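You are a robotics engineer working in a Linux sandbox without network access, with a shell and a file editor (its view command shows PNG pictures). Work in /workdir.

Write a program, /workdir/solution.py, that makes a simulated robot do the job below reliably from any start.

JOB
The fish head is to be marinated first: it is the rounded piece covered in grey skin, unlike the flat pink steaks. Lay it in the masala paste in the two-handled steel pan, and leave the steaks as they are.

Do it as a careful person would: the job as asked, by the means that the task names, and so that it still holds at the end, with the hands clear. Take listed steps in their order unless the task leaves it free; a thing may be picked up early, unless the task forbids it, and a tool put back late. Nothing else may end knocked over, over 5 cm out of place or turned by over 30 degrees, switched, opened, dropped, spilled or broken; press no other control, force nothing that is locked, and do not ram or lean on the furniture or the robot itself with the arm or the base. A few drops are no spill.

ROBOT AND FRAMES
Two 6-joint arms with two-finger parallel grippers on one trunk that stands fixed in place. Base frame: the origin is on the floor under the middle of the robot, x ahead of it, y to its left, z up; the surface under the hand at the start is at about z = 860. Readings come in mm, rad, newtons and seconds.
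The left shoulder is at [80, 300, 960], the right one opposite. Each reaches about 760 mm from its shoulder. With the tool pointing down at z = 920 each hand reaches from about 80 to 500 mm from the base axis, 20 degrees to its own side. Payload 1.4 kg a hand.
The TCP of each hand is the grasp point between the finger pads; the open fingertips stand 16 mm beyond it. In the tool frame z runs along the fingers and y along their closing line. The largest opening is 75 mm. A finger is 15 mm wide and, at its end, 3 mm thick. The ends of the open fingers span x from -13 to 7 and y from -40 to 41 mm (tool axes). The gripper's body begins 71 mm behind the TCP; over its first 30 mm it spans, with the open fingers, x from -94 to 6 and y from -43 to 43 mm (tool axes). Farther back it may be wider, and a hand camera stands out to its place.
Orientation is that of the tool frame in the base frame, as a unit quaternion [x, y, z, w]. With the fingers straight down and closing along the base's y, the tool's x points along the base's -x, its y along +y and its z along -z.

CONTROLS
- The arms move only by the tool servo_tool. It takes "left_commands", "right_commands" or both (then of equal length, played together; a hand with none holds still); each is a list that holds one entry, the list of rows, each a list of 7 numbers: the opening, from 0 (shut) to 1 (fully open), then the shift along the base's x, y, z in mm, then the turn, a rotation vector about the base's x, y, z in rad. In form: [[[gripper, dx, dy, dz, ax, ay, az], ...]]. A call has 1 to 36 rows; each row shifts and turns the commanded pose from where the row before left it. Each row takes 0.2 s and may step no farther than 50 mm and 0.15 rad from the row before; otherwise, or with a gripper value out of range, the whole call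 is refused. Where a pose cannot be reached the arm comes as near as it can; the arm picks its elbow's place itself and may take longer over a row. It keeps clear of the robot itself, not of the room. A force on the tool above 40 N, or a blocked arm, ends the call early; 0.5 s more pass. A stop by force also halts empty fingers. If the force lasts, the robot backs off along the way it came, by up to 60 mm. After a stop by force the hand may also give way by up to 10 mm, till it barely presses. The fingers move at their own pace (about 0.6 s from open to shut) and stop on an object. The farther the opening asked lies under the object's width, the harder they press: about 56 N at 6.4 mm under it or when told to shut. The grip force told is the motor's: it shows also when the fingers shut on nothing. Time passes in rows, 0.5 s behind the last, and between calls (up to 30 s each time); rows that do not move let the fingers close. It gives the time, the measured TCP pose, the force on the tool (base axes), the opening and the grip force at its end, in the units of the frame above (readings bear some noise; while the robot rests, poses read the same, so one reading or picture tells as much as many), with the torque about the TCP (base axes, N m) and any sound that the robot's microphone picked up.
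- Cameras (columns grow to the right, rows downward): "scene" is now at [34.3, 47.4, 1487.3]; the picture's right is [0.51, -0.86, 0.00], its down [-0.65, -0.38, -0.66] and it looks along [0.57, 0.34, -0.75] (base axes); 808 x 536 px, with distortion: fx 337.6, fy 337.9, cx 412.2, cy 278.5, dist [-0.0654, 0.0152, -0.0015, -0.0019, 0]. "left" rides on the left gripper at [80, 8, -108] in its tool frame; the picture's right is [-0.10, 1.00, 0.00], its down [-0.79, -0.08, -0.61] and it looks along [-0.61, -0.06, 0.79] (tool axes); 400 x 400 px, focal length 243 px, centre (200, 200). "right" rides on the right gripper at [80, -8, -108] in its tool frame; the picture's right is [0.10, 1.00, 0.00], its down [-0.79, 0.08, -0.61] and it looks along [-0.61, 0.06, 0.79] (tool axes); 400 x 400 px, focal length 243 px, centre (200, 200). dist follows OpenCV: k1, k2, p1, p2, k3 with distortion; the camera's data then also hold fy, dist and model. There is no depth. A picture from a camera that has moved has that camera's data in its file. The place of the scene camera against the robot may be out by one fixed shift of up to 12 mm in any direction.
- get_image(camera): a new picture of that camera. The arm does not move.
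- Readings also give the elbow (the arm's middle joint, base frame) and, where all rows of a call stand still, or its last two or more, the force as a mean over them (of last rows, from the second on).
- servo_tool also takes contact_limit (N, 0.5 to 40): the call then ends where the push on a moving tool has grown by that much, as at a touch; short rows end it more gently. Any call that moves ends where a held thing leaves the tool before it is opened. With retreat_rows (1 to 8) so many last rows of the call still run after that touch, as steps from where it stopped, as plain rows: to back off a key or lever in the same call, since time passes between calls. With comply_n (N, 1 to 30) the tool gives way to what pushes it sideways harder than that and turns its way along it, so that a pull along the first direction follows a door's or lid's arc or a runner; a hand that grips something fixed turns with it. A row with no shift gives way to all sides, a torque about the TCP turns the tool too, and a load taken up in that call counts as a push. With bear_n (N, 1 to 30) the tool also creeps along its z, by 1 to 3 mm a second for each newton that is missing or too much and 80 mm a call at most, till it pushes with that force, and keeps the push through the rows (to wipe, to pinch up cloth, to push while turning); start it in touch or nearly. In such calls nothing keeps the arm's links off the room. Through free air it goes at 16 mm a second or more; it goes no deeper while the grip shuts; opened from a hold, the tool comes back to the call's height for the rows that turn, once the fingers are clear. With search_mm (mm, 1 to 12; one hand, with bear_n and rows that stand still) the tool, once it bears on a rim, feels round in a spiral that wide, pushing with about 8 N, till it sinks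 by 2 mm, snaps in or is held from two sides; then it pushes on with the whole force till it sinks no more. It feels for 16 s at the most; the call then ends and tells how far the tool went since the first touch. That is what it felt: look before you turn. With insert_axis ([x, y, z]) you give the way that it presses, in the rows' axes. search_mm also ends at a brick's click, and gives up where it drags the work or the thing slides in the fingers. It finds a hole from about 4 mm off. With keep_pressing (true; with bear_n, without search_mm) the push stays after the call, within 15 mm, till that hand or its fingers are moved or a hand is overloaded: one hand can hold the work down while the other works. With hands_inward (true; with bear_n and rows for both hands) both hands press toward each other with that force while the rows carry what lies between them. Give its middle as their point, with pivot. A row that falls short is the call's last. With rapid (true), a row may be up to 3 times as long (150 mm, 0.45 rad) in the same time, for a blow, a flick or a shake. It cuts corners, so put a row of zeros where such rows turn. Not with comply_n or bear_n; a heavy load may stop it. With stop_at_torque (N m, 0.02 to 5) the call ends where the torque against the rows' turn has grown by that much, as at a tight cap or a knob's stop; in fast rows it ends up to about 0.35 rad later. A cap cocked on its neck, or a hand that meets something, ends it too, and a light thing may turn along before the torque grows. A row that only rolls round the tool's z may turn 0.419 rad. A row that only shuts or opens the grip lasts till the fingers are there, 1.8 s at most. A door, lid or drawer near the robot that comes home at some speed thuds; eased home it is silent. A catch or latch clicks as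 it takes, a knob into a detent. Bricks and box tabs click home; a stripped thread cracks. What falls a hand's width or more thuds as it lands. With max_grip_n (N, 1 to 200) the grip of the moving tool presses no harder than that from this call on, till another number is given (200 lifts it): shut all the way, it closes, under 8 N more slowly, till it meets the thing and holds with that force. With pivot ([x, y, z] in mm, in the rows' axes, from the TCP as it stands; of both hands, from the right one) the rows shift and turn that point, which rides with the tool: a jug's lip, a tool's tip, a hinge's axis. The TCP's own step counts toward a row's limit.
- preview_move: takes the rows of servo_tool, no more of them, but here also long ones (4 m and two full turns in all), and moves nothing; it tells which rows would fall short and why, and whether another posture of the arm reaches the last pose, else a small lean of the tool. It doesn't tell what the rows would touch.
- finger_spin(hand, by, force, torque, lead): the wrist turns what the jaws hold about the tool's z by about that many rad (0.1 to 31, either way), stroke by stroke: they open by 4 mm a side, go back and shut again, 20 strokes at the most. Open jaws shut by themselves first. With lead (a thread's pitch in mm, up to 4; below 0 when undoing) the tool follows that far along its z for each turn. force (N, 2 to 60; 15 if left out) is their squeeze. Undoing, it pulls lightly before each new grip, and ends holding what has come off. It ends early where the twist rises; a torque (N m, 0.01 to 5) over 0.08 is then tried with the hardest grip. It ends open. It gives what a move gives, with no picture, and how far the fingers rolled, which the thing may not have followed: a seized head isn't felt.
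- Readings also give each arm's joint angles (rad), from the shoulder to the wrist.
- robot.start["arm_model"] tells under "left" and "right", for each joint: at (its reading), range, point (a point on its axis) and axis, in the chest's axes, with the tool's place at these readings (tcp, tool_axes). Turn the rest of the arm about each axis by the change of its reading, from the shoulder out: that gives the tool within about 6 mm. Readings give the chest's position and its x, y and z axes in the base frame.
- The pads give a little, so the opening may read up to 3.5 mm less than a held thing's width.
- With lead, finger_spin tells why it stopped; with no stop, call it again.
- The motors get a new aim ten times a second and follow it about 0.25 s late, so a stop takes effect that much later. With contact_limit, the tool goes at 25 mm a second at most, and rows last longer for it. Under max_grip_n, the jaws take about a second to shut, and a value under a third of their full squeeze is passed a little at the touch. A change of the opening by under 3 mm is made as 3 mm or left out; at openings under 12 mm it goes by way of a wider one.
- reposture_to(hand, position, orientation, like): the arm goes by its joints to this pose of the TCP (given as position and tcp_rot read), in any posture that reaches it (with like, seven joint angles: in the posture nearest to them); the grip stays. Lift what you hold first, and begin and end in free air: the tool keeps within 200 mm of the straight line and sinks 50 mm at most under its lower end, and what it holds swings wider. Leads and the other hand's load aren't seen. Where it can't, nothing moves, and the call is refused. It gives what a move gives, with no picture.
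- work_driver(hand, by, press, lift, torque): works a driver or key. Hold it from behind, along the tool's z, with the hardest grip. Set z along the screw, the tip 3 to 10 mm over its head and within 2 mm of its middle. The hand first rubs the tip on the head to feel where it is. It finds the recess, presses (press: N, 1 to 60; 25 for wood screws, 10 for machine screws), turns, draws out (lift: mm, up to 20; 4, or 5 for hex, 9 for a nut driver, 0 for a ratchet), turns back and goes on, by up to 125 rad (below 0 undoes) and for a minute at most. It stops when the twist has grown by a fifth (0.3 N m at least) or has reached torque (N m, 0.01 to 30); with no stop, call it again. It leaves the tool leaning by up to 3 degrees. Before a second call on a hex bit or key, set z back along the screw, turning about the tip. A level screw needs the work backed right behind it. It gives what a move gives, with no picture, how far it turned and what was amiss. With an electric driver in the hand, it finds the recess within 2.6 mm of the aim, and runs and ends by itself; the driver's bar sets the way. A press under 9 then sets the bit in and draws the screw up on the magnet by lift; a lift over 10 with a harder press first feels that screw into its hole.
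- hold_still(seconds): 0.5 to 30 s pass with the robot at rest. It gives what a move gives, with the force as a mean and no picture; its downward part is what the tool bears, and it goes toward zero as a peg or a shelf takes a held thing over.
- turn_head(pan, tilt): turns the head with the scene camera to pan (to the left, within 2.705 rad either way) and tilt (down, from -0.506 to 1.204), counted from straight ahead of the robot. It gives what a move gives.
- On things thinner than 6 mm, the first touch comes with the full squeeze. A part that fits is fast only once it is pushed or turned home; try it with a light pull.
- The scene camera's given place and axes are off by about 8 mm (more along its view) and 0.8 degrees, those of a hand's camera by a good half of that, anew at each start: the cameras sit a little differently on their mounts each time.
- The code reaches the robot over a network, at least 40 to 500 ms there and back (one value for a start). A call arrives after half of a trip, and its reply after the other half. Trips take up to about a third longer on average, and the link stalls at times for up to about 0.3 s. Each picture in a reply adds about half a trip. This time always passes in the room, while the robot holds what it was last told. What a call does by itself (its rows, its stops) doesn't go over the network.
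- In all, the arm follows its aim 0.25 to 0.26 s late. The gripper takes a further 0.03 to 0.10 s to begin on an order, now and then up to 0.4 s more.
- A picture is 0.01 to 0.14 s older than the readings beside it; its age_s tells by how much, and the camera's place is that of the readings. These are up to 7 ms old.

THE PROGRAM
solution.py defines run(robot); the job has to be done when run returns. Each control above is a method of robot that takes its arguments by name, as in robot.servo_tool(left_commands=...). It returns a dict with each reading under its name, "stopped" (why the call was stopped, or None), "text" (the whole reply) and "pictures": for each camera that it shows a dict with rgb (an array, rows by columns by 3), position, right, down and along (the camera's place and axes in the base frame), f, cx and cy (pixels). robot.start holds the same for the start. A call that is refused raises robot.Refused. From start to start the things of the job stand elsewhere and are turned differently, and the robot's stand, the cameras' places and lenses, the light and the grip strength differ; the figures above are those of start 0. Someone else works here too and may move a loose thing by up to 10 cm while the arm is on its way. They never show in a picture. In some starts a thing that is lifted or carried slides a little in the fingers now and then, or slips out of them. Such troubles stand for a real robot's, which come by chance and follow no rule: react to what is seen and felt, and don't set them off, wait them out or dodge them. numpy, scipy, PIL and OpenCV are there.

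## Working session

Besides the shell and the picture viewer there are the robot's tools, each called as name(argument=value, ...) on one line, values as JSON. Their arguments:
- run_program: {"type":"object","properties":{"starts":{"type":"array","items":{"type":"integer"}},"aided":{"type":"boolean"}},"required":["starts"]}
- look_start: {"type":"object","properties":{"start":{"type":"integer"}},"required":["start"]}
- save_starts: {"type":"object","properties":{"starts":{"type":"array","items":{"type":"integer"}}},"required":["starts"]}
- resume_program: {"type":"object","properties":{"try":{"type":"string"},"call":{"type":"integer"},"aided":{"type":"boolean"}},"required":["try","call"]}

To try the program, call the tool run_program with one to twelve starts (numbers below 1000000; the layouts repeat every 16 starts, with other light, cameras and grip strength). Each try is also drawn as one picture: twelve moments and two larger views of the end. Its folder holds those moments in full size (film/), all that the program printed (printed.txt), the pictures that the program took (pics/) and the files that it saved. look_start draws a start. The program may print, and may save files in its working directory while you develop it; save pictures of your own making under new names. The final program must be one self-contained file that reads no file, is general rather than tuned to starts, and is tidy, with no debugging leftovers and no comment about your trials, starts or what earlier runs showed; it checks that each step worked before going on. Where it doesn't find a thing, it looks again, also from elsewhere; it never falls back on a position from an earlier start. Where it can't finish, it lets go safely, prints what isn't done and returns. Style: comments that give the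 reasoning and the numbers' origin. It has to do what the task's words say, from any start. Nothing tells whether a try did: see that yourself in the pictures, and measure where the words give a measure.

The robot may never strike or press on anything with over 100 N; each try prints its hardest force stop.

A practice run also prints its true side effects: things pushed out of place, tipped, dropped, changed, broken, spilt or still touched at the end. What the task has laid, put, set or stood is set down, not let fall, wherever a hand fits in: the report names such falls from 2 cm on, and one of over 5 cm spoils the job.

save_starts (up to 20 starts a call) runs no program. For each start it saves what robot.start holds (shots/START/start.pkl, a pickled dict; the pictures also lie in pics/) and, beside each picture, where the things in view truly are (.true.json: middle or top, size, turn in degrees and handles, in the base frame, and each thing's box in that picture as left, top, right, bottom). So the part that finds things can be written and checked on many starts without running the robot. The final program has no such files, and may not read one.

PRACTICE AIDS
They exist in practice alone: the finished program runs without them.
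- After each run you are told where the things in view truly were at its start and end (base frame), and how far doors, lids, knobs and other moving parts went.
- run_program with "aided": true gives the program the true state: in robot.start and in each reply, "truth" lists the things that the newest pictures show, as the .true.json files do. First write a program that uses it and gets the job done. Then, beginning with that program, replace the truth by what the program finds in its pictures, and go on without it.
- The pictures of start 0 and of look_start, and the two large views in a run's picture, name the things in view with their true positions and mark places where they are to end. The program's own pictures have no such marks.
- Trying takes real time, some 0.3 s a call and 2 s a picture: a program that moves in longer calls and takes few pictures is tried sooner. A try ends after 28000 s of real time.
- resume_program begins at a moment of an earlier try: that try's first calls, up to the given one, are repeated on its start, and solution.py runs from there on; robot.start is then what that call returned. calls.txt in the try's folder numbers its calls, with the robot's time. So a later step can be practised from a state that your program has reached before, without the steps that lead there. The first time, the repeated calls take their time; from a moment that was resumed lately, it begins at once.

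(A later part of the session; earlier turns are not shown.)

```bash
cd /workdir/dev; sed -n 330,900p src.py
```

```text
    poses = Pose(foot, turn(UP * headings[:, None]))
    inner, on, outer = (view.sample(view.light, view.project(placed(poses, handle_points(d)))) for d in (-9, 0, 9))
    return headings[np.clip(on - np.maximum(inner, outer), 0, 0.3).mean(1).argmax()]


def fish_in_paste(view, foot):
    """The area of the paste, in square mm, that is covered by skin or flesh."""
    offsets = grid(PASTE_RADIUS, 2)
    offsets = offsets[np.linalg.norm(offsets, axis=1) < PASTE_RADIUS - 5]
    return 4 * view.sample(view.skin + view.flesh, view.project(foot + PASTE_HEIGHT * UP + offsets)).sum()


def camera_error(view, pose, gap):
    """By how much the hand camera must be shifted, in the tool frame, to see the fingers where they are."""
    def score(shift):
        total = 0
        for side in (1, -1):
            outline = (FINGER_OUTLINE + [0, gap / 2, 0]) * [1, side, 1] - shift
            pixels, normals = resample(view.project(placed(pose, outline)), 60)
            total += view.brightening(pixels, side * normals).mean() / 2
        return total

    steps = np.array(list(product(range(-10, 11, 2), range(-10, 11, 2), range(-18, 19, 6))))
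    best, shift = maximise(score, max(steps @ view.axes @ pose.rotation, key=score), np.ones(3))
    D.p('calib', best, shift)  #DBG
    return shift if best > 0.35 else None


# ---------------------------------------------------------------- moving

class Arm:
    """One arm: its kinematics, its readings and what it was last told."""

    JOINTS = [0, 1, 3, 4, 5, 6]

    def __init__(self, robot, side):
        self.robot, self.side = robot, side
        model, chest = robot.start["arm_model"][side], np.array(robot.start["chest position"])
        self.axes = unit(np.array(model["axis"])[self.JOINTS])
        self.points = np.array(model["point"])[self.JOINTS] + chest
        self.zero = np.array(model["at"])[self.JOINTS]
        self.low, self.high = np.array(model["range"])[self.JOINTS].T + [[0.04], [-0.04]]
        self.low[2] = ELBOW_LEAST
        self.tool = Pose(model["tcp"] + chest, turn(rotvec(np.transpose(model["tool_axes"]))))
        self.home = Pose(self.points[0] * [1, 1.1, 0] + [240, 0, CARRY_Z], attitude(0.0, 15))
        self.read(robot.start)
        camera = robot.start["pictures"][side]
        self.mount = Pose((camera["position"] - self.pose.position) @ self.pose.rotation,
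                          np.array([camera["right"], camera["down"], camera["along"]]) @ self.pose.rotation)
        self.aim, self.opening = self.pose, 1.0
        self.way_out = []
        self.camera_shift = self.white = None
        self.skew = np.zeros(3)

    def read(self, reply):
        self.pose = Pose(np.array(reply[self.side + "_position"]), Rotation.from_quat(reply[self.side + "_tcp_rot"]).as_matrix())
        self.angles = np.array(reply[self.side + "_joint angles"])[self.JOINTS]
        self.gap = reply[self.side + "_finger_gap"]

    def azimuth(self, point):
        return np.arctan2(point[1] - self.points[0, 1], point[0] - self.points[0, 0])

    def forward(self, angles):
        """The tool's poses for rows of joint angles, with each joint's point and axis."""
        spin, shift = np.tile(np.eye(3), (len(angles), 1, 1)), np.zeros((len(angles), 3))
        points, axes = [], []
        for axis, point, angle in zip(self.axes, self.points, (angles - self.zero).T):
            points.append(spin @ point + shift)
            axes.append(spin @ axis)
            spin = spin @ turn(angle[:, None] * axis)
            shift = points[-1] - spin @ point
        return Pose(spin @ self.tool.position + shift, spin @ self.tool.rotation), np.stack(points, 1), np.stack(axes, 1)

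    def nearest(self, poses):
        """The reachable poses nearest to these and their joint angles, by damped least squares."""
        lever = 200.0
        angles = np.tile(np.clip(self.angles, self.low, self.high), (len(poses.position), 1))
        for _ in range(20):
            now, points, axes = self.forward(angles)
            error = np.hstack([poses.position - now.position, lever * rotvec(poses.rotation @ now.rotation.swapaxes(1, 2))])
            effect = np.dstack([np.cross(axes, now.position[:, None] - points), lever * axes])
            for _ in range(3):
                step = np.linalg.solve(effect @ effect.swapaxes(1, 2) + 25 * np.eye(6), effect @ error[..., None])[..., 0]
                effect[((angles <= self.low) & (step < 0)) | ((angles >= self.high) & (step > 0))] = 0
            angles = np.clip(angles + step / np.maximum(np.abs(step).max(1, keepdims=True) / 0.3, 1), self.low, self.high)
        return self.forward(angles)[0], angles

    def strain(self, poses):
        """0 for poses reached with an easy elbow, 1 at the straightest allowed, infinite beyond reach."""
        got, angles = self.nearest(poses)
        reached = ((np.linalg.norm(got.position - poses.position, axis=1) < 0.5)
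                   & (np.linalg.norm(rotvec(got.rotation @ poses.rotation.swapaxes(1, 2)), axis=1) < 0.005))
        return np.where(reached, ramp(angles[:, 2], ELBOW_EASY, ELBOW_LEAST), np.inf)

    def backed_off(self, position, azimuth, tilt):
        """The pose at a position, or as little nearer to the robot as an easy elbow needs."""
        positions = position - np.arange(0, 200, 4)[:, None] * level(azimuth)
        rotations = np.tile(attitude(azimuth, tilt), (len(positions), 1, 1))
        return Pose(positions[self.strain(Pose(positions, rotations)).argmin()], rotations[0])

    def least_tilted(self, position, azimuth, tilt, roll=0.0):
        """The pose at a position with this tilt, or with as little more as an easy elbow needs."""
        rotations = attitude(azimuth, np.arange(tilt, 75, 2.0), roll)
        return Pose(position, rotations[self.strain(Pose(np.tile(position, (len(rotations), 1)), rotations)).argmin()])

    def send(self, rows, **options):
        reply = self.robot.servo_tool(**{self.side + "_commands": [rows]}, **options)
        self.read(reply)
        for row in rows:
            self.aim = Pose(self.aim.position + row[1:4], turn(row[4:]) @ self.aim.rotation)
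        D.move(self, reply)  #DBG
        if reply["stopped"] or "out of reach" in reply["text"]:
            self.aim = self.pose
        if reply["stopped"]:
            raise Again(f"the {self.side} arm was {reply['stopped']}")

    def move(self, goal, step=35.0):
        """Go straight to a pose by at most step mm a row."""
        n = max(np.linalg.norm(goal.position - self.aim.position) / step,
                np.linalg.norm(rotvec(goal.rotation @ self.aim.rotation.T)) / 0.1)
        rows, last = [], self.aim
        for pose in map(Pose, *self.nearest(between(self.aim, goal, int(n) + 1))[0]):
            shift, spin = pose.position - last.position, rotvec(pose.rotation @ last.rotation.T)
            parts = int(max(np.linalg.norm(shift) / 49, np.linalg.norm(spin) / 0.148)) + 1
            rows += [[self.opening, *(np.r_[shift, spin] / parts).tolist()]] * parts
            last = pose
        rows += [[self.opening] + [0] * 6] * 2
        for first in range(0, len(rows), 36):
            self.send(rows[first:first + 36])

    def enter(self, goal, step=35.0):
        """Move, and remember the way so that it can be gone back."""
        self.way_out.append(self.aim)
        self.move(goal, step)

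    def settle(self, goal):
        """Close the gap that the joints' friction leaves; return how wide it stays."""
        for _ in range(4):
            miss = goal.position - self.pose.position
            if np.linalg.norm(miss) < 2.5:
                break
            lead = self.aim.position + 0.7 * miss - goal.position
            lead *= min(1, 15 / np.linalg.norm(lead))
            self.move(Pose(goal.position + lead, turn(0.5 * rotvec(goal.rotation @ self.pose.rotation.T)) @ self.aim.rotation), 4)
        D.p('miss', goal.position - self.pose.position)  #DBG
        return np.linalg.norm(goal.position - self.pose.position)

    def set_gap(self, gap):
        """Work the fingers gently, with the arm at rest."""
        self.opening = gap / FULL_GAP
        if gap == 0:
            self.send([[0] * 7] * 6, max_grip_n=GRIP_N)
        else:
            self.send([[opening] + [0] * 6 for opening in np.linspace(self.gap / FULL_GAP, self.opening, 6)[1:].clip(0, 1).tolist()])

    def holds(self):
        return self.opening == 0 and self.gap > 12

    def look(self, gain=1.0, blur=2.0):
        picture = D.pic(self.robot.get_image(camera=self.side), self)["pictures"][self.side]  #DBG
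        #REL picture = self.robot.get_image(camera=self.side)["pictures"][self.side]
        if self.white is None:
            self.white = white_of(picture)
        view = View(picture, self.white / gain, blur)
        rotation = view.axes.T @ self.mount.rotation
        tool = Pose(view.position - rotation @ self.mount.position, rotation)
        if self.camera_shift is None and not self.holds():
            self.camera_shift = camera_error(View(picture), tool, self.gap)
        if self.camera_shift is not None:
            view.position += rotation @ self.camera_shift
        D.cam(view.turned(tool.position, rotation @ self.skew))  #DBG
        return view.turned(tool.position, rotation @ self.skew)

    def rise(self):
        """Go straight up to the carrying height."""
        x, y, z = self.aim.rotation[:, 2]
        tilt = np.degrees(np.arccos(min(-z, 1)))
        self.move(self.least_tilted(self.aim.position * [1, 1, 0] + CARRY_Z * UP, 0.0, tilt))

    def withdraw(self):
        """Go back the way the hand came, and home if it is empty; a stop on the way is tried again."""
        for _ in range(4):
            try:
                while self.way_out:
                    self.move(self.way_out[-1], 15)
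                    self.way_out.pop()
                if self.aim.position[2] < CARRY_Z - 50:
                    self.rise()
                if not self.holds():
                    self.move(self.home)
                return
            except (Again, self.robot.Refused) as trouble:
                print(f"While drawing back: {trouble}")


# ---------------------------------------------------------------- planning

def hand_spheres(gap):
    """The hand as spheres in the tool frame: x, y, z and radius."""
    finger = np.array([[-3, 1, 8, 10], [-12, 4, -12, 13], [-10, 12, -38, 14], [-35, 8, -38, 14],
                       [-10, 14, -60, 14], [-40, 12, -60, 16], [-70, 10, -60, 16]]) + [0, gap / 2, 0, 0]
    body = [[x, y, -86, 21] for x in (-10, -44, -78) for y in (-28, 0, 28)] + [[-44, 0, z, 36] for z in (-120, -160)]
    stalk = [[x, y, -117, 8] for x in range(0, 70, 12) for y in (-8, 8)] + [[87, y, -117, 18] for y in (-8, 8)]
    return np.vstack([finger, finger * [1, -1, 1, 1], body, stalk])


def pan_clearance(pan, poses, gap):
    """How far the hand stays from the pan's wall, rim and handles at each pose."""
    wall = [circle(PASTE_RADIUS + (RIM_RADIUS - PASTE_RADIUS) * f ** 0.7, RIM_HEIGHT * f, 72) for f in (0.4, 0.55, 0.7, 0.85, 1)]
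    points = pan.foot + np.vstack(wall + [handle_points(3) @ turn(UP * pan.heading).T])
    spheres = hand_spheres(gap)
    return (cKDTree(points).query(placed(poses, spheres[:, :3]))[0] - spheres[:, 3]).min(-1)


def behind(pan):
    """Where the pan's wall would hide the head from the robot."""
    return pan.foot + 150 * unit(pan.foot * [1, 1, 0]) + (HEAD_Z - COUNTER_Z) * UP


Grasp = namedtuple("Grasp", "cost weakness azimuth tilt offset gap")


def plan_grasp(arm, head, pan, around):
    yaw, tilt, short = np.array(list(product(np.radians(np.arange(-45, 46, 5)), np.arange(14, 65, 2.0), range(5, 27, 3)))).T
    azimuth = arm.azimuth(head.centre) + yaw
    ahead, aside, rotation = level(azimuth), level(azimuth + np.pi / 2), attitude(azimuth, tilt)
    droop = np.clip(head.centre[2] - HEAD_Z, -10, 30)
    height = np.maximum(7, -3 - (rotation @ CAMERA)[:, 2] - 0.2 * droop)
    across = HEAD_RINGS[:-1].reshape(-1, 3) @ head.spin.T @ aside.T
    gap = np.minimum(np.ptp(across, axis=0) + 14, FULL_GAP)
    offset = aside * (across.max(0) + across.min(0))[:, None] / 2 - ahead * short[:, None] + UP * height[:, None]
    tips = np.stack([offset + ahead * along + side * aside * (gap[:, None] / 2 + 2)
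                     for along in (-15, 0, 17) for side in (1, -1)], 1)
    room = cKDTree(around).query(tips[..., :2])[0].min(1)
    poses = Pose(head.centre + offset, rotation)
    clear = np.min([pan_clearance(pan, Pose(poses.position + rise * UP - back * ahead, rotation), FULL_GAP)
                    for back, rise in ((0, 0), (20, 30), (45, 60), (80, 100))], 0)
    askew = np.degrees(np.arcsin(np.abs(aside @ head.spin[:, 0]).clip(0, 1)))
    weakness = ((short - 5) / 6) ** 2 + ((height - 7) / 2.5) ** 2
    facing = np.arctan2(-arm.aim.rotation[0, 1], arm.aim.rotation[1, 1])
    cost = (weakness + (askew / 25) ** 2 + yaw ** 2 + (azimuth - facing) ** 2 + tilt / 40
            + (np.maximum(14 - room, 0) / 5) ** 2 + (np.maximum(30 - clear, 0) / 10) ** 2)
    cost += np.where(clear < 3, np.inf, 2.5 * arm.strain(poses) ** 2)
    i = cost.argmin()
    D.p('grasp', arm.side, cost[i], 'weak', weakness[i], 'yaw', np.degrees(yaw[i]), 'tilt', tilt[i], 'short', short[i], 'h', height[i], 'gap', gap[i], 'room', room[i], 'clear', clear[i], 'strain', arm.strain(poses)[i])  #DBG
    return Grasp(cost[i], weakness[i], azimuth[i], tilt[i], offset[i], gap[i])


def worth_drawing(arm, head, pan, around, grasp):
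    """Whether a weak grip had better only draw the head nearer, for a full grip afterwards."""
    if grasp.weakness < 1.5:
        return False
    step = DRAW * level(grasp.azimuth)
    end = Pose(head.centre + grasp.offset - step, attitude(grasp.azimuth, grasp.tilt))
    nearer = plan_grasp(arm, head._replace(centre=head.centre - step), pan, around + step[:2])
    D.p('draw clear', pan_clearance(pan, end, FULL_GAP))  #DBG
    return pan_clearance(pan, end, FULL_GAP) > 10 and nearer.cost < grasp.cost - 1


Laying = namedtuple("Laying", "cost azimuth tilt roll offset")


def plan_laying(arm, pan, in_hand, gap):
    yaw, tilt, roll, short = np.array(list(product(np.radians([-30, -15, 0, 15, 30]), np.arange(0, 50, 3.0),
                                                   np.arange(-90, 91, 15.0), (0, 10, 20, 30)))).T
    azimuth = arm.azimuth(pan.foot) + yaw
    rotation = attitude(azimuth, tilt, roll)
    upright = (rotation @ in_hand.rotation)[:, 2]
    lowest = -(upright @ HEAD_RINGS[:-1].reshape(-1, 3).T).min(1)
    height = FLOOR_HEIGHT + (lowest + HEAD_BELLY) / 2
    offset = UP * height[:, None] - level(azimuth) * short[:, None] - rotation @ in_hand.position
    poses = Pose(pan.foot + offset, rotation)
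    clear = pan_clearance(pan, poses, gap)
    cost = ((np.arccos(np.abs(upright[:, 2]).clip(0, 1)) / 0.5) ** 2 + (short / 12) ** 2 + (yaw / 0.6) ** 2 + (roll / 90) ** 2
            + (np.maximum(24 - clear, 0) / 6) ** 2)
    cost += np.where(clear < 3, np.inf, 2.5 * arm.strain(poses) ** 2)
    i = cost.argmin()
    D.p('laying', arm.side, cost[i], 'yaw', np.degrees(yaw[i]), 'tilt', tilt[i], 'roll', roll[i], 'short', short[i], 'h', height[i], 'clear', clear[i], 'lean', np.degrees(np.arccos(upright[i, 2])))  #DBG
    return Laying(cost[i], azimuth[i], tilt[i], roll[i], offset[i])


# ---------------------------------------------------------------- the job

class Job:
    def __init__(self, robot):
        self.robot = robot
        self.arms = [Arm(robot, "left"), Arm(robot, "right")]
        self.gaze = self.load = self.unfit = None
        self.scene_error = np.zeros(3)

    def scene(self, gaze):
        if gaze != self.gaze:
            self.robot.turn_head(pan=gaze, tilt=0.85)
            self.gaze = gaze
        return View(D.pic(self.robot.get_image(camera="scene"))["pictures"]["scene"])  #DBG
        #REL return View(self.robot.get_image(camera="scene")["pictures"]["scene"])

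    def find_pan(self):
        for gaze in GAZES:
            view = self.scene(gaze)
            score, seen_at, _ = fit_pan(view, np.array([550, 0, COUNTER_Z]), 600)
            D.p('scene pan', score, seen_at, 'cover', fish_in_paste(view, seen_at))  #DBG
            if score > PAN_SEEN:
                foot = view.at_height(seen_at + RIM_HEIGHT * UP, COUNTER_Z + RIM_HEIGHT) - RIM_HEIGHT * UP
                return Pan(foot, handle_heading(view, seen_at), fish_in_paste(view, seen_at) > 800, gaze, seen_at)
        raise Again("the pan is not to be seen")

    def check_pan(self, pan):
        score = pan_score(self.scene(pan.gaze), pan.seen_at + grid(8, 2)).max()
        D.p('pan there', score)  #DBG
        if score < PAN_THERE:
            raise Again("the pan is no longer where it stood")

    def find_head(self, pan):
        places = np.array([550, 0, HEAD_Z]) + grid(600, 40)
        places = places[(places[:, 0] > 250) & (places[:, 0] < 900)]
        head = Head(HEAD_LIKELY, behind(pan), None)
        for gaze in GAZES:
            view = self.scene(gaze)
            view.hide(pan.seen_at + PAN_HULL)
            for arm in self.arms:
                view.hide(placed(arm.pose, hand_spheres(FULL_GAP)[:, :3] * [1, 1.5, 1]))
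            seen = search_head(view, places)
            D.h('scene head', seen)  #DBG
            if seen.score > head.score:
                head = seen._replace(centre=view.at_height(seen.centre, HEAD_Z))
            if head.score > HEAD_SURE:
                break
        return head.centre

    def choose_arm(self, head, pan):
        def stretch(arm):
            to_head, to_pan = (np.linalg.norm((point - arm.points[0])[:2]) for point in (head, pan.foot))
            return max(to_head, to_pan + 80) + 60 * (arm is self.unfit)

        return min(self.arms, key=stretch)

    def plan(self, planner, arm, *things):
        plan = planner(arm, *things)
        if plan.cost == np.inf:
            self.unfit = arm
            raise Again(f"the {arm.side} hand finds no pose for the {type(plan).__name__.lower()}")
        return plan

    def measure_pan(self, arm, pan):
        azimuth = arm.azimuth(pan.foot)
        arm.move(arm.least_tilted(pan.foot * [1, 1, 0] - 90 * level(azimuth) + CARRY_Z * UP, azimuth, 30))
        score, foot, lean = fit_pan(arm.look(blur=3), pan.foot, 60, arm.pose.position)
        D.p('hand pan', score, foot, 'was', pan.foot)  #DBG
        self.check_pan(pan)
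        if score < PAN_SEEN:
            raise Again("the hand camera does not show the pan")
        self.scene_error = pan.foot - foot
        arm.skew += lean @ arm.pose.rotation
        return pan._replace(foot=foot)

    def spot_head(self, arm, guess, pan):
        for place, back, rise, tilt in ((guess, 170, 160, 40), (guess, 40, 140, 18), (behind(pan), 20, 140, 18)):
            azimuth = arm.azimuth(place)
            arm.move(arm.backed_off(place - back * level(azimuth) + rise * UP, azimuth, tilt))
            view = arm.look()
            view.hide(pan.foot + PAN_HULL)
            head = search_head(view, place + grid(120, 40))
            D.h('far', head)  #DBG
            if head.score > HEAD_LIKELY:
                return head, neighbours(view, head)
        raise Again("the fish head is not to be seen")

    def track(self, arm, pan, head, doubt, needed=HEAD_NEAR):
        """See the head again from where the hand is now, and blend that with what was known."""
        view = arm.look(gain=1.7)
        view.hide(pan.foot + PAN_HULL)
        sight = head.centre - view.position
        doubt = doubt + np.eye(3) * 3 ** 2
        shown = view.sample(view.clear, view.project(head.centre + HEAD_RINGS[:2] @ head.spin.T)).mean()
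        D.p('shown', shown)  #DBG
        if shown < 0.35:
            return head, doubt
        seen = fit_head(view, head.centre[None], [head.spin], np.sqrt(unit(sight) @ doubt @ unit(sight)))
        D.h('near', seen)  #DBG
        if seen.score < needed * shown:
            raise Again("the fish head is no longer where it lay")
        gain = doubt @ np.linalg.inv(doubt + np.eye(3) * 1.5 ** 2 + np.outer(sight, sight) * 0.03 ** 2)
        spin = turn(rotvec(seen.spin @ head.spin.T) / 2) @ head.spin
        return Head(seen.score, head.centre + gain @ (seen.centre - head.centre), spin), doubt - gain @ doubt

    def pick(self, pan):
        guess = self.find_head(pan)
        arm = self.choose_arm(guess, pan)
        arm.set_gap(FULL_GAP)
        pan = self.measure_pan(arm, pan)
        head, around = self.spot_head(arm, guess - self.scene_error, pan)
        self.check_pan(pan)
        doubt = np.eye(3) * 10 ** 2
        for back, rise in ((75, 110), (35, 55)):
            grasp = self.plan(plan_grasp, arm, head, pan, around)
            position = head.centre + grasp.offset - back * level(grasp.azimuth) + rise * UP
            arm.enter(arm.backed_off(position, grasp.azimuth, max(grasp.tilt - rise / 10, 20)), 20)
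            head, doubt = self.track(arm, pan, head, doubt)
        grasp = self.plan(plan_grasp, arm, head, pan, around)
        ahead, rotation = level(grasp.azimuth), attitude(grasp.azimuth, grasp.tilt)
        D.keep('around', around)  #DBG
        draw = worth_drawing(arm, head, pan, around, grasp)
        arm.set_gap(grasp.gap)
        arm.enter(arm.backed_off(head.centre + grasp.offset + 25 * UP - 20 * ahead, grasp.azimuth, grasp.tilt), 12)
        arm.move(Pose(head.centre + grasp.offset, rotation), 6)
        head, doubt = self.track(arm, pan, head, doubt, needed=HEAD_SHADED)
        D.h('head', head)  #DBG
        if arm.settle(Pose(head.centre + grasp.offset, rotation)) > 10:
            raise Again("the fingers do not get down around the fish head")
        arm.look()  #DBG
        arm.set_gap(0)
        arm.look()  #DBG
        if not arm.holds():
            arm.set_gap(grasp.gap)
            raise Again("the fingers have shut on nothing")
        if draw:
            try:
                arm.move(Pose(arm.pose.position - DRAW * ahead + 12 * UP, arm.aim.rotation), 4)
                arm.look()  #DBG
            finally:
                arm.set_gap(grasp.gap)
                arm.look()  #DBG
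            raise Again("the fish head lay too far off for a full grip and has been drawn nearer")
        in_hand = Pose((head.centre - arm.pose.position) @ arm.pose.rotation, arm.pose.rotation.T @ head.spin)
        self.load = Load(arm, in_hand, arm.way_out + [arm.aim], grasp.gap)
        arm.withdraw()
        arm.look()  #DBG

    def check_load(self):
        if not self.load.arm.holds():
            raise Again("the fish head has slipped out of the fingers")

    def lay(self, pan):
        arm, gap = self.load.arm, 62
        pan = pan._replace(foot=pan.foot - self.scene_error)
        laying = self.plan(plan_laying, arm, pan, self.load.in_hand, gap)
        spot, bearing = pan.foot + laying.offset, (laying.azimuth, laying.tilt, laying.roll)
        for rise, step in ((CARRY_Z - spot[2], 25), (45, 15), (0, 6)):
            self.check_load()
            self.check_pan(pan)
            arm.enter(arm.least_tilted(spot + rise * UP, *bearing) if rise else Pose(spot, attitude(*bearing)), step)
        if arm.settle(Pose(spot, attitude(*bearing))) > 15:
            raise Again("the hand does not get down into the pan")
        arm.look()  #DBG
        self.check_pan(pan)
        arm.set_gap(gap)
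        arm.look()  #DBG
        del arm.way_out[:-2]

    def put_back(self):
        arm = self.load.arm
        try:
            for pose in self.load.way_in:
                arm.enter(pose, 10)
        except (Again, self.robot.Refused) as trouble:
            print(f"While putting the fish head back: {trouble}")
        arm.set_gap(self.load.gap)
        arm.withdraw()

    def withdraw(self):
        for arm in self.arms:
            arm.withdraw()
        if self.load and not self.load.arm.holds():
            self.load = None

    def run(self):
        why = "the fish head does not stay in the paste"
        for attempts_left in range(ATTEMPTS, -1, -1):
            self.withdraw()
            try:
                pan = self.find_pan()
                if pan.filled and not self.load:
                    print("Done: the fish head lies in the paste.")
                    return
                if attempts_left:
                    if not self.load:
                        self.pick(pan)
                    self.lay(pan)
            except (Again, self.robot.Refused) as trouble:
                why = trouble
                print(f"Looking again: {trouble}.")
        if self.load:
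            self.put_back()
        print(f"Not done: the fish head is not laid in the paste, as {why}.")


def run(robot):
    try: Job(robot).run()  #DBG
    finally: D.save()  #DBG
    #REL Job(robot).run()
```

```bash
cd /workdir; cat dev/dbg.py; cat dev/x_drop.py; ls runs | tail -8; cat runs/021_start201/printed.txt; cat runs/021_start201/log.txt | cut -c1-220
```

```text
import numpy as _np, pickle as _pk
from scipy.spatial.transform import Rotation as _R
class _D:
    def __init__(s): s.f=None; s.log=[]; s.on=False; s.first={}
    def p(s,*a):
        if not s.on: return
        if s.f is None: s.f=open('log.txt','w')
        o=[]
        for x in a:
            if isinstance(x,str): o.append(x)
            elif x is None: o.append('None')
            elif _np.ndim(x)==0: o.append('%.2f'%x if abs(x)<10 else '%.0f'%x)
            else: o.append('['+' '.join('%.1f'%v if abs(v)<30 else '%.0f'%v for v in _np.ravel(x))+']')
        print(*o,file=s.f,flush=True)
    def move(s,a,r):
        h=a.side; s.log.append(dict(kind='move',side=h,aim=tuple(a.aim),pose=tuple(a.pose),r={k:v for k,v in r.items() if k!='pictures'}))
        s.p(' mv',h[0],r['t'],a.aim.position,'err',a.pose.position-a.aim.position,'el',a.angles[2],'gap',a.gap,'F',r[h+'_ft_force'],(r['stopped'] or '')[:120],'OOR' if 'out of reach' in r['text'] else '',*[l for l in r['text'].split('\n') if 'sound' in l or 'heard' in l])
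    def pic(s,r,a=None):
        n=sum(e['kind']=='pic' for e in s.log)
        s.log.append(dict(kind='pic',r=r,side=a.side if a else 'scene',pose=tuple(a.pose) if a else None,gap=a.gap if a else None))
        s.p(' pic',str(n),a.side if a else 'scene',*[t.get('centre') for t in r.get('truth',[]) if t['name'] in('fish head','kadai pan')],*s.moved(r))
        return r
    def moved(s,r):
        o=[]
        for t in r.get('truth',[]):
            if 'centre' in t and t['name'] not in('fish head',):
                c=_np.array(t['centre']); k=s.first.setdefault(t['name'],[]); d=[_np.linalg.norm(c-x) for x in k]
                if not d or (min(d)>25 and 'steak' in t['name']): k.append(c)
                elif min(d)>1.5: o+=['MOVED',t['name'],c-k[int(_np.argmin(d))]]
        return o
    def h(s,k,h):
        s.p(k,h.score,h.centre,'spin',_np.degrees(_np.arctan2(-h.spin[0,1],h.spin[1,1])),'up %.0f'%h.spin[2,2]); s.log.append(dict(kind='fit',name=k,v=tuple(h),n=sum(e['kind']=='pic' for e in s.log)-1))
    def cam(s,v): s.log[-1]['cam']=(v.position.copy(),v.axes.copy())
    def keep(s,k,v): s.log.append(dict(kind=k,v=v))
    def save(s): _pk.dump(s.log,open('log.pkl','wb'))
D=_D()
_lay = Job.lay
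def lay(self, pan):
    if getattr(self, 'dropped', False): return _lay(self, pan)
    self.dropped = True
    rng = np.random.default_rng(int(abs(sum(self.robot.start['left_position']) * 10 + self.robot.start['pictures']['scene']['f'] * 100)))
    arm = self.load.arm; w = self.load.way_in; k = rng.integers(0, 2); f = rng.uniform()
    a, b = w[k], w[k + 1]
    p = a.position + f * (b.position - a.position) + [0, rng.uniform(-40, 10) * (1 if arm.side == 'left' else -1), 0]
    az = arm.azimuth(p)
    arm.enter(arm.least_tilted(p, az, rng.uniform(25, 60), rng.uniform(-50, 50)))
    D.p('DROP', p)
    arm.set_gap(60)
    raise Again('dropped on purpose')
Job.lay = lay
ATTEMPTS = 4
020_start218
020_start219
021_start201
021_start219
021_start220
021_start221
021_start222
021_start225
Looking again: dropped on purpose.
Looking again: the pan is no longer where it stood.
Done: the fish head lies in the paste.
 mv l 2.00 [397 300 1020] err [-1.0 0.1 -1.0] el 1.20 gap 75 F [5.9 0.1 2.2]  
 mv l 3.90 [300 330 1020] err [1.4 -0.3 1.8] el 1.79 gap 75 F [1.8 0.4 1.4]  
 mv r 6.00 [394 -300 1020] err [-0.1 0.4 -4.5] el 1.23 gap 75 F [-2.3 0.4 -2.1]  
 mv r 7.90 [300 -330 1020] err [1.9 0.6 -0.4] el 1.81 gap 75 F [2.3 0.3 1.9]  
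 pic 0 scene [707 55 877] [440 8.0 907]
lean [-1.0 2.6]
scene pan 1.03 [421 -9.9 854] cover 0.05
 pic 1 scene [707 55 877] [440 8.0 907]
scene head 0.92 [671 34 876] spin -5.90 up 1
 mv l 16 [300 330 1020] err [1.1 -0.2 1.7] el 1.80 gap 75 F [2.4 -0.6 1.6]  
 mv l 19 [350 49 1020] err [-3.4 2.6 -1.5] el 1.60 gap 75 F [-2.6 1.7 -2.1]  
 pic 2 left [707 55 877] [440 8.0 907]
calib 0.46 [3.0 0.5 -6.0]
lean [0.7 1.3]
hand pan 0.93 [442 8.4 863] was [418 -9.8 860]
 pic 3 scene [707 55 877] [440 8.0 907]
pan there 0.71
 mv l 25 [536 114 1040] err [-5.0 0.7 -1.0] el 1.12 gap 75 F [-8.5 2.2 -3.8]  
 pic 4 left [707 55 877] [440 8.0 907]
far 0.87 [704 60 879] spin -1.84 up 1
 pic 5 scene [707 55 877] [440 8.0 907]
pan there 1.02
grasp left 4.07 weak 0.25 yaw -10 tilt 56 short 8.00 h 7.00 gap 66 room 8.87 clear 48 strain 0.00
 mv l 32 [619 110 996] err [-2.7 -0.6 3.9] el 0.83 gap 75 F [-7.1 2.5 -1.9]  
 pic 6 left [707 55 877] [440 8.0 907]
shown 1.00
near 0.78 [706 56 880] spin -3.45 up 1
grasp left 3.96 weak 0.25 yaw -10 tilt 58 short 8.00 h 7.00 gap 66 room 9.07 clear 46 strain 0.00
 mv l 37 [668 78 942] err [-1.7 3.6 4.0] el 0.83 gap 75 F [-8.5 3.2 -1.3]  
 pic 7 left [707 55 877] [440 8.0 907]
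shown 1.00
near 0.77 [707 50 881] spin -2.43 up 1
grasp left 4.09 weak 0.25 yaw -10 tilt 58 short 8.00 h 7.00 gap 66 room 8.86 clear 44 strain 0.00
 mv l 41 [668 78 942] err [-0.5 2.0 4.3] el 0.83 gap 68 F [2.4 -1.1 1.1]  
 mv l 43 [681 66 914] err [1.4 2.3 11.8] el 0.98 gap 68 F [-2.5 0.8 -0.1]  
 mv l 45 [698 56 889] err [1.7 1.2 8.6] el 0.82 gap 68 F [-8.2 3.2 0.1]  
 pic 8 left [707 55 877] [440 8.0 907]
shown 1.00
near 0.66 [709 47 881] spin -5.45 up 1
head 0.66 [707 49 881] spin -3.99 up 1
 mv l 48 [698 53 882] err [1.5 2.6 6.2] el 0.81 gap 68 F [-7.2 2.3 -0.1]  
 mv l 50 [699 51 882] err [0.3 1.9 6.5] el 0.81 gap 68 F [-7.5 3.3 0.7]  
miss [1.3 -0.1 -0.4]
 pic 9 left [707 55 877] [440 8.0 907]
 mv l 54 [699 51 882] err [1.4 1.2 7.5] el 0.79 gap 36 F [-0.6 0.7 2.1]  
 pic 10 left [707 54 878] [440 8.0 907]
 mv l 57 [668 78 942] err [-3.4 -0.5 -18.3] el 0.83 gap 36 F [2.2 -0.8 -2.0]  
 mv l 60 [619 110 996] err [-1.1 -2.9 -14.0] el 0.81 gap 36 F [5.3 -1.9 -0.4]  
 mv l 63 [536 114 1040] err [2.5 0.9 -9.3] el 1.07 gap 36 F [4.4 -1.3 0.8]  
 pic 11 left [541 116 1017] [440 8.0 907]
 mv l 65 [593 112 1010] err [-6.3 2.9 -2.6] el 1.07 gap 36 F [-5.0 1.2 -2.3]  
DROP [593 112 1010]
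 mv l 67 [593 112 1010] err [-1.8 1.6 1.6] el 1.06 gap 60 F [-4.9 1.2 -3.2]  
 mv l 70 [536 114 1040] err [1.1 -1.1 -8.7] el 1.07 gap 60 F [0.4 -0.6 -0.9]  
 mv l 73 [300 330 1020] err [1.2 -0.2 -0.4] el 1.81 gap 60 F [0.7 -1.7 -0.3]  
 mv r 75 [300 -330 1020] err [0.8 0.4 -1.0] el 1.81 gap 75 F [0.2 0.0 -0.4]  
 pic 12 scene [576 116 874] [440 8.0 907]
lean [-0.5 2.1]
scene pan 1.01 [422 -9.9 854] cover 0.00
 pic 13 scene [576 116 874] [440 8.0 907]
scene head 0.83 [553 96 866] spin 0.47 up 1
 mv l 80 [300 330 1020] err [-0.6 -0.7 -0.6] el 1.82 gap 75 F [1.5 0.5 0.5]  
 mv l 84 [349 49 1020] err [-3.6 3.0 -2.9] el 1.61 gap 75 F [-2.3 2.1 -2.9]  
 pic 14 left [576 116 874] [440 8.0 907]
lean [0.1 0.1]
hand pan 0.92 [441 8.2 862] was [417 -9.8 860]
 pic 15 scene [576 116 874] [440 8.0 907]
pan there 0.72
 mv l 89 [408 171 1039] err [1.3 0.1 -1.6] el 1.77 gap 75 F [2.7 -1.6 1.5]  
 pic 16 left [576 116 874] [440 8.0 907]
far 0.96 [570 122 876] spin 8.20 up 1
 pic 17 scene [576 116 874] [440 8.0 907]
pan there 1.01
grasp left 6.54 weak 0.00 yaw 45 tilt 34 short 5.00 h 7.00 gap 68 room 91 clear 10 strain 0.00
 mv l 96 [465 74 993] err [-0.1 1.4 2.7] el 0.79 gap 75 F [-0.2 0.2 0.7]  
 pic 18 left [576 116 874] [440 8.0 907]
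shown 0.47
near 0.46 [578 119 876] spin 3.65 up 1
grasp left 4.51 weak 0.00 yaw 45 tilt 34 short 5.00 h 7.00 gap 68 room 91 clear 14 strain 0.00
 mv l 102 [536 101 940] err [-3.8 -1.3 6.3] el 0.82 gap 75 F [-3.0 1.1 0.7]  
 pic 19 left [576 116 874] [440 8.0 907]
shown 0.38
near 0.38 [578 120 878] spin 23 up 1
grasp left 3.63 weak 0.00 yaw 45 tilt 32 short 5.00 h 7.00 gap 68 room 91 clear 16 strain 0.00
 mv l 106 [536 101 940] err [-3.3 -1.0 -1.9] el 0.83 gap 67 F [-6.5 2.8 -2.8]  
 mv l 108 [554 111 910] err [-1.5 -1.8 2.1] el 0.95 gap 67 F [-0.7 -0.7 1.2]  
 mv l 111 [572 120 885] err [-3.5 -0.1 4.2] el 0.93 gap 67 F [-6.3 2.5 -0.9]  
 pic 20 left [576 116 874] [440 8.0 907]
shown 0.00
head 0.38 [578 120 878] spin 14 up 1
 mv l 113 [575 120 882] err [-3.2 0.1 3.2] el 0.92 gap 67 F [-6.2 1.9 -0.4]  
miss [0.8 -0.2 -0.2]
 pic 21 left [576 116 874] [440 8.0 907]
 mv l 118 [575 120 882] err [0.4 -1.1 2.0] el 0.93 gap 41 F [-2.5 0.9 -0.8]  
 pic 22 left [575 119 875] [440 8.0 907]
 mv l 121 [536 101 940] err [-1.1 2.7 -8.5] el 0.81 gap 35 F [4.0 -1.6 -0.4]  
 mv l 124 [465 74 993] err [3.7 8.1 -11.0] el 0.81 gap 35 F [1.9 0.4 -2.2]  
 mv l 127 [408 171 1039] err [-1.1 0.4 -6.5] el 1.78 gap 35 F [2.3 -0.9 2.0]  
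 pic 23 left [407 169 1023] [423 6.0 907] MOVED kadai pan [-17.0 -2.0 0.0]
laying left 0.26 yaw 0.00 tilt 18 roll 0.00 short 0.00 h 20 clear 25 lean 15
 pic 24 scene [407 169 1023] [423 6.0 907] MOVED kadai pan [-17.0 -2.0 0.0]
pan there 0.35
 mv r 131 [300 -330 1020] err [0.7 0.6 -1.0] el 1.81 gap 75 F [0.0 0.9 -1.1]  
 pic 25 scene [407 169 1023] [423 6.0 907] MOVED kadai pan [-17.0 -2.0 0.0]
lean [2.3 -7.3]
scene pan 0.99 [405 -11.9 854] cover 547
laying left 0.32 yaw 0.00 tilt 18 roll -15 short 0.00 h 20 clear 25 lean 16
 pic 26 scene [407 169 1023] [423 6.0 907] MOVED kadai pan [-17.0 -2.0 0.0]
pan there 0.99
 mv l 138 [424 7.2 1020] err [-1.1 3.0 0.3] el 0.83 gap 35 F [-6.0 4.4 -4.2]  
 pic 27 scene [422 11.0 1009] [423 6.0 907] MOVED kadai pan [-17.0 -2.0 0.0]
pan there 0.78
 mv l 141 [424 7.2 934] err [0.5 0.7 6.2] el 1.11 gap 35 F [-0.6 -0.4 1.4]  
 pic 28 scene [424 9.0 929] [423 6.0 907] MOVED kadai pan [-17.0 -2.0 0.0]
pan there 0.78
 mv l 145 [424 7.2 889] err [-0.9 1.5 5.2] el 1.28 gap 35 F [0.8 1.0 1.0]  
 mv l 147 [425 6.1 885] err [-0.1 1.5 6.4] el 1.28 gap 35 F [0.1 -0.1 0.9]  
 mv l 148 [424 5.8 883] err [-0.3 1.4 6.8] el 1.29 gap 35 F [-0.4 -0.1 1.7]  
miss [0.1 -0.0 -1.3]
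 pic 29 left [423 8.0 881] [423 6.0 907] MOVED kadai pan [-17.0 -2.0 0.0]
 pic 30 scene [423 8.0 881] [423 6.0 907] MOVED kadai pan [-17.0 -2.0 0.0]
pan there 0.70
 mv l 152 [424 5.8 883] err [0.5 0.8 4.9] el 1.30 gap 62 F [0.8 -0.1 1.6]  
 pic 31 left [423 7.0 878] [423 6.0 907] MOVED kadai pan [-17.0 -2.0 0.0]
 mv l 155 [424 7.2 934] err [-2.5 1.7 -7.8] el 1.15 gap 62 F [1.5 -1.3 -1.1]  
 mv l 158 [424 7.2 1020] err [-0.3 1.0 -0.3] el 0.81 gap 62 F [-3.5 3.1 -3.1]  
 mv l 161 [300 330 1020] err [1.1 1.7 -0.7] el 1.81 gap 62 F [1.5 -0.8 1.6]  
 mv r 163 [300 -330 1020] err [0.6 0.6 -1.0] el 1.81 gap 75 F [0.1 0.3 0.8]  
 pic 32 scene [422 7.0 878] [423 6.0 907] MOVED kadai pan [-17.0 -2.0 0.0]
lean [-3.0 2.9]
scene pan 0.95 [405 -11.9 854] cover 2883
```

```bash
cd /workdir; sed -n '/DROP/,$p' runs/021_start222/log.txt | cut -c1-200 | head -70; echo ------; sed -n '/DROP/,$p' runs/021_start221/log.txt | cut -c1-200 | head -60
```

```text
DROP [662 79 950]
 mv l 61 [662 79 950] err [-6.3 -1.2 -3.8] el 0.83 gap 60 F [4.5 -1.8 1.8]  
 mv l 65 [547 113 1040] err [1.8 1.8 -9.7] el 1.01 gap 60 F [1.0 -0.3 -0.6]  
 mv l 68 [300 330 1020] err [3.4 -0.8 -1.1] el 1.81 gap 60 F [3.2 -1.0 1.8]  
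 mv r 69 [300 -330 1020] err [-0.4 -1.0 -1.2] el 1.81 gap 75 F [1.6 0.0 1.0]  
 pic 12 scene [644 81 878] [448 36 907]
lean [4.8 0.8]
scene pan 1.02 [443 50 872] cover 0.00
 pic 13 scene [644 81 878] [448 36 907]
scene head 0.95 [632 93 891] spin -0.65 up 1
 mv l 75 [300 330 1020] err [1.8 -1.8 -1.1] el 1.82 gap 75 F [2.9 -0.6 1.4]  
 mv l 77 [375 99 1020] err [-2.1 2.9 0.0] el 1.63 gap 75 F [-1.7 2.7 -0.8]  
 pic 14 left [644 81 878] [448 36 907]
lean [-0.2 -0.1]
hand pan 0.90 [448 32 863] was [451 51 860]
 pic 15 scene [644 81 878] [448 36 907]
pan there 0.85
 mv l 82 [484 138 1040] err [-3.3 1.8 3.0] el 1.42 gap 75 F [-3.1 0.5 -1.2]  
 pic 16 left [644 81 878] [448 36 907]
far 0.84 [638 81 883] spin -1.01 up 1
 pic 17 scene [644 81 878] [448 36 907]
pan there 1.01
grasp left 3.86 weak 0.25 yaw 30 tilt 42 short 8.00 h 7.00 gap 68 room 36 clear 17 strain 0.21
 mv l 90 [501 61 1000] err [-0.1 0.4 5.6] el 0.82 gap 75 F [-5.8 3.7 -2.9]  
 pic 18 left [644 81 878] [448 36 907]
shown 0.78
near 0.57 [642 76 882] spin 1.03 up 1
grasp left 3.98 weak 0.25 yaw 30 tilt 44 short 8.00 h 7.00 gap 68 room 36 clear 15 strain 0.00
 mv l 95 [579 68 945] err [-1.7 -2.7 4.1] el 0.80 gap 75 F [-5.1 2.8 -1.5]  
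 pic 19 left [644 81 878] [448 36 907]
shown 0.41
near 0.35 [642 80 884] spin 14 up 1
grasp left 3.82 weak 0.25 yaw 35 tilt 46 short 8.00 h 7.00 gap 68 room 40 clear 16 strain 0.00
 mv l 101 [579 68 945] err [0.7 -3.0 4.3] el 0.79 gap 66 F [6.5 -5.4 3.8]  
 mv l 103 [614 74 916] err [-1.7 -1.9 4.2] el 0.88 gap 69 F [-6.1 1.8 -0.7]  
 mv l 106 [633 79 891] err [-0.2 -1.3 5.4] el 0.78 gap 69 F [4.8 -3.8 0.8]  
 pic 20 left [644 81 878] [448 36 907]
shown 0.00
head 0.35 [641 79 884] spin 6.78 up 1
 mv l 107 [633 80 887] err [-0.4 -2.0 4.1] el 0.80 gap 69 F [2.4 -1.1 1.5]  
miss [0.2 1.1 -0.4]
 pic 21 left [644 81 877] [448 36 907]
 mv l 112 [633 80 887] err [-0.3 -1.6 4.0] el 0.80 gap 40 F [-0.1 -1.1 1.6]  
 pic 22 left [645 79 878] [448 36 907]
 mv l 115 [579 68 945] err [-0.3 2.7 -16.4] el 0.81 gap 37 F [3.7 -1.6 -2.2]  
 mv l 117 [501 61 1000] err [10.1 6.3 -10.8] el 0.83 gap 37 F [2.4 0.8 -1.7]  
 mv l 120 [484 138 1040] err [-2.0 -0.9 -8.2] el 1.42 gap 37 F [0.5 -1.1 -0.4]  
 pic 23 left [490 131 1014] [435 45 907] MOVED kadai pan [-13.0 9.0 0.0]
laying left 0.45 yaw 0.00 tilt 30 roll 0.00 short 0.00 h 21 clear 22 lean 16
 pic 24 scene [490 131 1014] [435 45 907] MOVED kadai pan [-13.0 9.0 0.0]
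pan there 0.52
 mv l 124 [444 37 1020] err [-1.6 2.2 1.6] el 1.15 gap 37 F [-4.3 2.4 -3.2]  
 pic 25 scene [449 35 1003] [435 45 907] MOVED kadai pan [-13.0 9.0 0.0]
pan there 0.46
 mv l 127 [444 37 938] err [-1.1 2.3 -4.2] el 1.49 gap 37 F [2.6 -1.2 1.2]  
 pic 26 scene [449 36 915] [435 45 907] MOVED kadai pan [-13.0 9.0 0.0]
pan there 0.39
 mv l 130 [444 37 1020] err [-0.2 1.8 -2.9] el 1.17 gap 37 F [-2.3 1.2 -1.9]  
 mv l 133 [484 138 1040] err [-0.4 -0.5 -9.0] el 1.43 gap 37 F [3.8 -1.1 1.3]  
 mv r 135 [300 -330 1020] err [-0.7 -0.5 -0.9] el 1.81 gap 75 F [0.9 -0.7 0.4]  
 pic 27 scene [492 131 1013] [435 45 907] MOVED kadai pan [-13.0 9.0 0.0]
lean [-2.8 -0.8]
scene pan 0.97 [429 59 873] cover 546
laying left 0.45 yaw 0.00 tilt 30 roll 0.00 short 0.00 h 21 clear 22 lean 16
 pic 28 scene [492 131 1013] [435 45 907] MOVED kadai pan [-13.0 9.0 0.0]
pan there 0.97
 mv l 140 [431 46 1020] err [-1.0 2.9 -2.3] el 1.27 gap 37 F [-4.0 3.2 -2.6]  
 pic 29 scene [437 45 999] [435 45 907] MOVED kadai pan [-13.0 9.0 0.0]
pan there 0.88
 mv l 143 [431 46 938] err [-0.1 2.2 0.9] el 1.58 gap 37 F [1.4 -0.2 1.4]  
------
DROP [584 152 1028]
 mv l 125 [584 152 1028] err [-1.8 -4.4 -9.5] el 1.07 gap 60 F [3.0 -1.1 1.0]  
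 mv l 127 [566 158 1037] err [0.4 -0.6 -2.0] el 0.98 gap 60 F [-3.4 1.8 -2.7]  
 mv l 130 [300 330 1020] err [1.4 -0.8 0.1] el 1.81 gap 60 F [0.9 -1.3 0.3]  
 mv r 132 [300 -330 1020] err [-0.8 0.5 0.0] el 1.81 gap 75 F [-0.5 -0.2 0.1]  
 pic 25 scene [561 138 874] [452 64 907]
lean [-6.0 2.8]
scene pan 1.01 [454 62 869] cover 0.00
 pic 26 scene [561 138 874] [452 64 907]
scene head 0.49 [871 -339 896] spin -82 up -1
 pic 27 scene [561 138 874] [452 64 907]
scene head 0.51 [871 598 865] spin 117 up 1
 pic 28 scene [561 138 874] [452 64 907]
scene head 0.43 [556 -47 883] spin 167 up 1
 mv l 152 [300 330 1020] err [0.7 -0.8 0.1] el 1.81 gap 75 F [3.0 -0.5 1.6]  
 mv l 154 [383 109 1020] err [-4.0 0.0 -1.8] el 1.63 gap 75 F [-1.1 1.5 -1.5]  
 pic 29 left [452 64 907]
lean [-0.2 0.1]
hand pan 0.98 [453 62 861] was [460 63 860]
 pic 30 scene [452 64 907]
pan there 0.77
 mv l 160 [444 146 1038] err [-3.8 -1.1 -1.5] el 1.63 gap 75 F [-2.0 -0.5 -1.3]  
 pic 31 left [561 138 874] [452 64 907]
far 0.55 [684 136 873] spin -120 up 1
 mv l 167 [476 133 1018] err [-0.9 -2.9 2.5] el 0.80 gap 75 F [-10.8 3.6 -6.8]  
 pic 32 left [561 138 874] [452 64 907]
far 0.55 [710 113 865] spin 45 up 0
 mv l 172 [475 134 1018] err [-0.5 -3.1 3.0] el 0.80 gap 75 F [-5.8 2.1 -2.6]  
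 pic 33 left [561 138 874] [452 64 907]
far 0.51 [713 112 862] spin 45 up 0
 mv l 179 [300 330 1020] err [3.6 -1.4 -0.0] el 1.80 gap 75 F [3.7 -0.2 2.3]  
 mv r 180 [300 -330 1020] err [-0.8 0.6 0.0] el 1.81 gap 75 F [-0.3 0.5 -0.8]  
 pic 34 scene [561 138 874] [452 64 907]
lean [0.5 2.4]
scene pan 1.01 [454 62 869] cover 0.02
 pic 35 scene [561 138 874] [452 64 907]
scene head 0.49 [870 -339 897] spin -81 up -1
 pic 36 scene [561 138 874] [452 64 907]
scene head 0.53 [897 -376 877] spin -115 up 1
 pic 37 scene [561 138 874] [452 64 907]
scene head 0.43 [889 -352 890] spin 123 up 1
 mv l 199 [300 330 1020] err [3.2 -1.3 -0.1] el 1.81 gap 75 F [1.0 -0.6 -0.1]  
 mv l 202 [383 109 1020] err [-1.1 2.6 -1.5] el 1.62 gap 75 F [-2.7 2.3 -2.0]  
 pic 38 left [452 64 907]
lean [0.1 -0.2]
hand pan 0.99 [453 63 861] was [460 63 860]
 pic 39 scene [452 64 907]
pan there 0.79
 mv l 208 [444 146 1038] err [-2.8 -1.9 -0.8] el 1.62 gap 75 F [-3.9 0.5 -3.1]  
 pic 40 left [561 138 874] [452 64 907]
far 0.58 [655 15.8 899] spin -125 up 1
 mv l 214 [476 134 1018] err [-0.9 -3.2 3.4] el 0.78 gap 75 F [-5.4 1.2 -3.3]  
 pic 41 left [561 138 874] [452 64 907]
far 0.51 [712 114 865] spin 56 up 0
 mv l 220 [476 134 1018] err [-0.3 -3.2 3.5] el 0.79 gap 75 F [5.1 -2.9 4.3]  
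 pic 42 left [561 138 874] [452 64 907]
far 0.51 [715 112 862] spin 44 up 0
 mv l 226 [300 330 1020] err [4.2 -1.0 2.2] el 1.79 gap 75 F [3.2 -0.6 1.6]  
 mv r 228 [300 -330 1020] err [-0.8 0.6 0.0] el 1.81 gap 75 F [0.3 -0.4 0.1]  
 pic 43 scene [561 138 874] [452 64 907]
```

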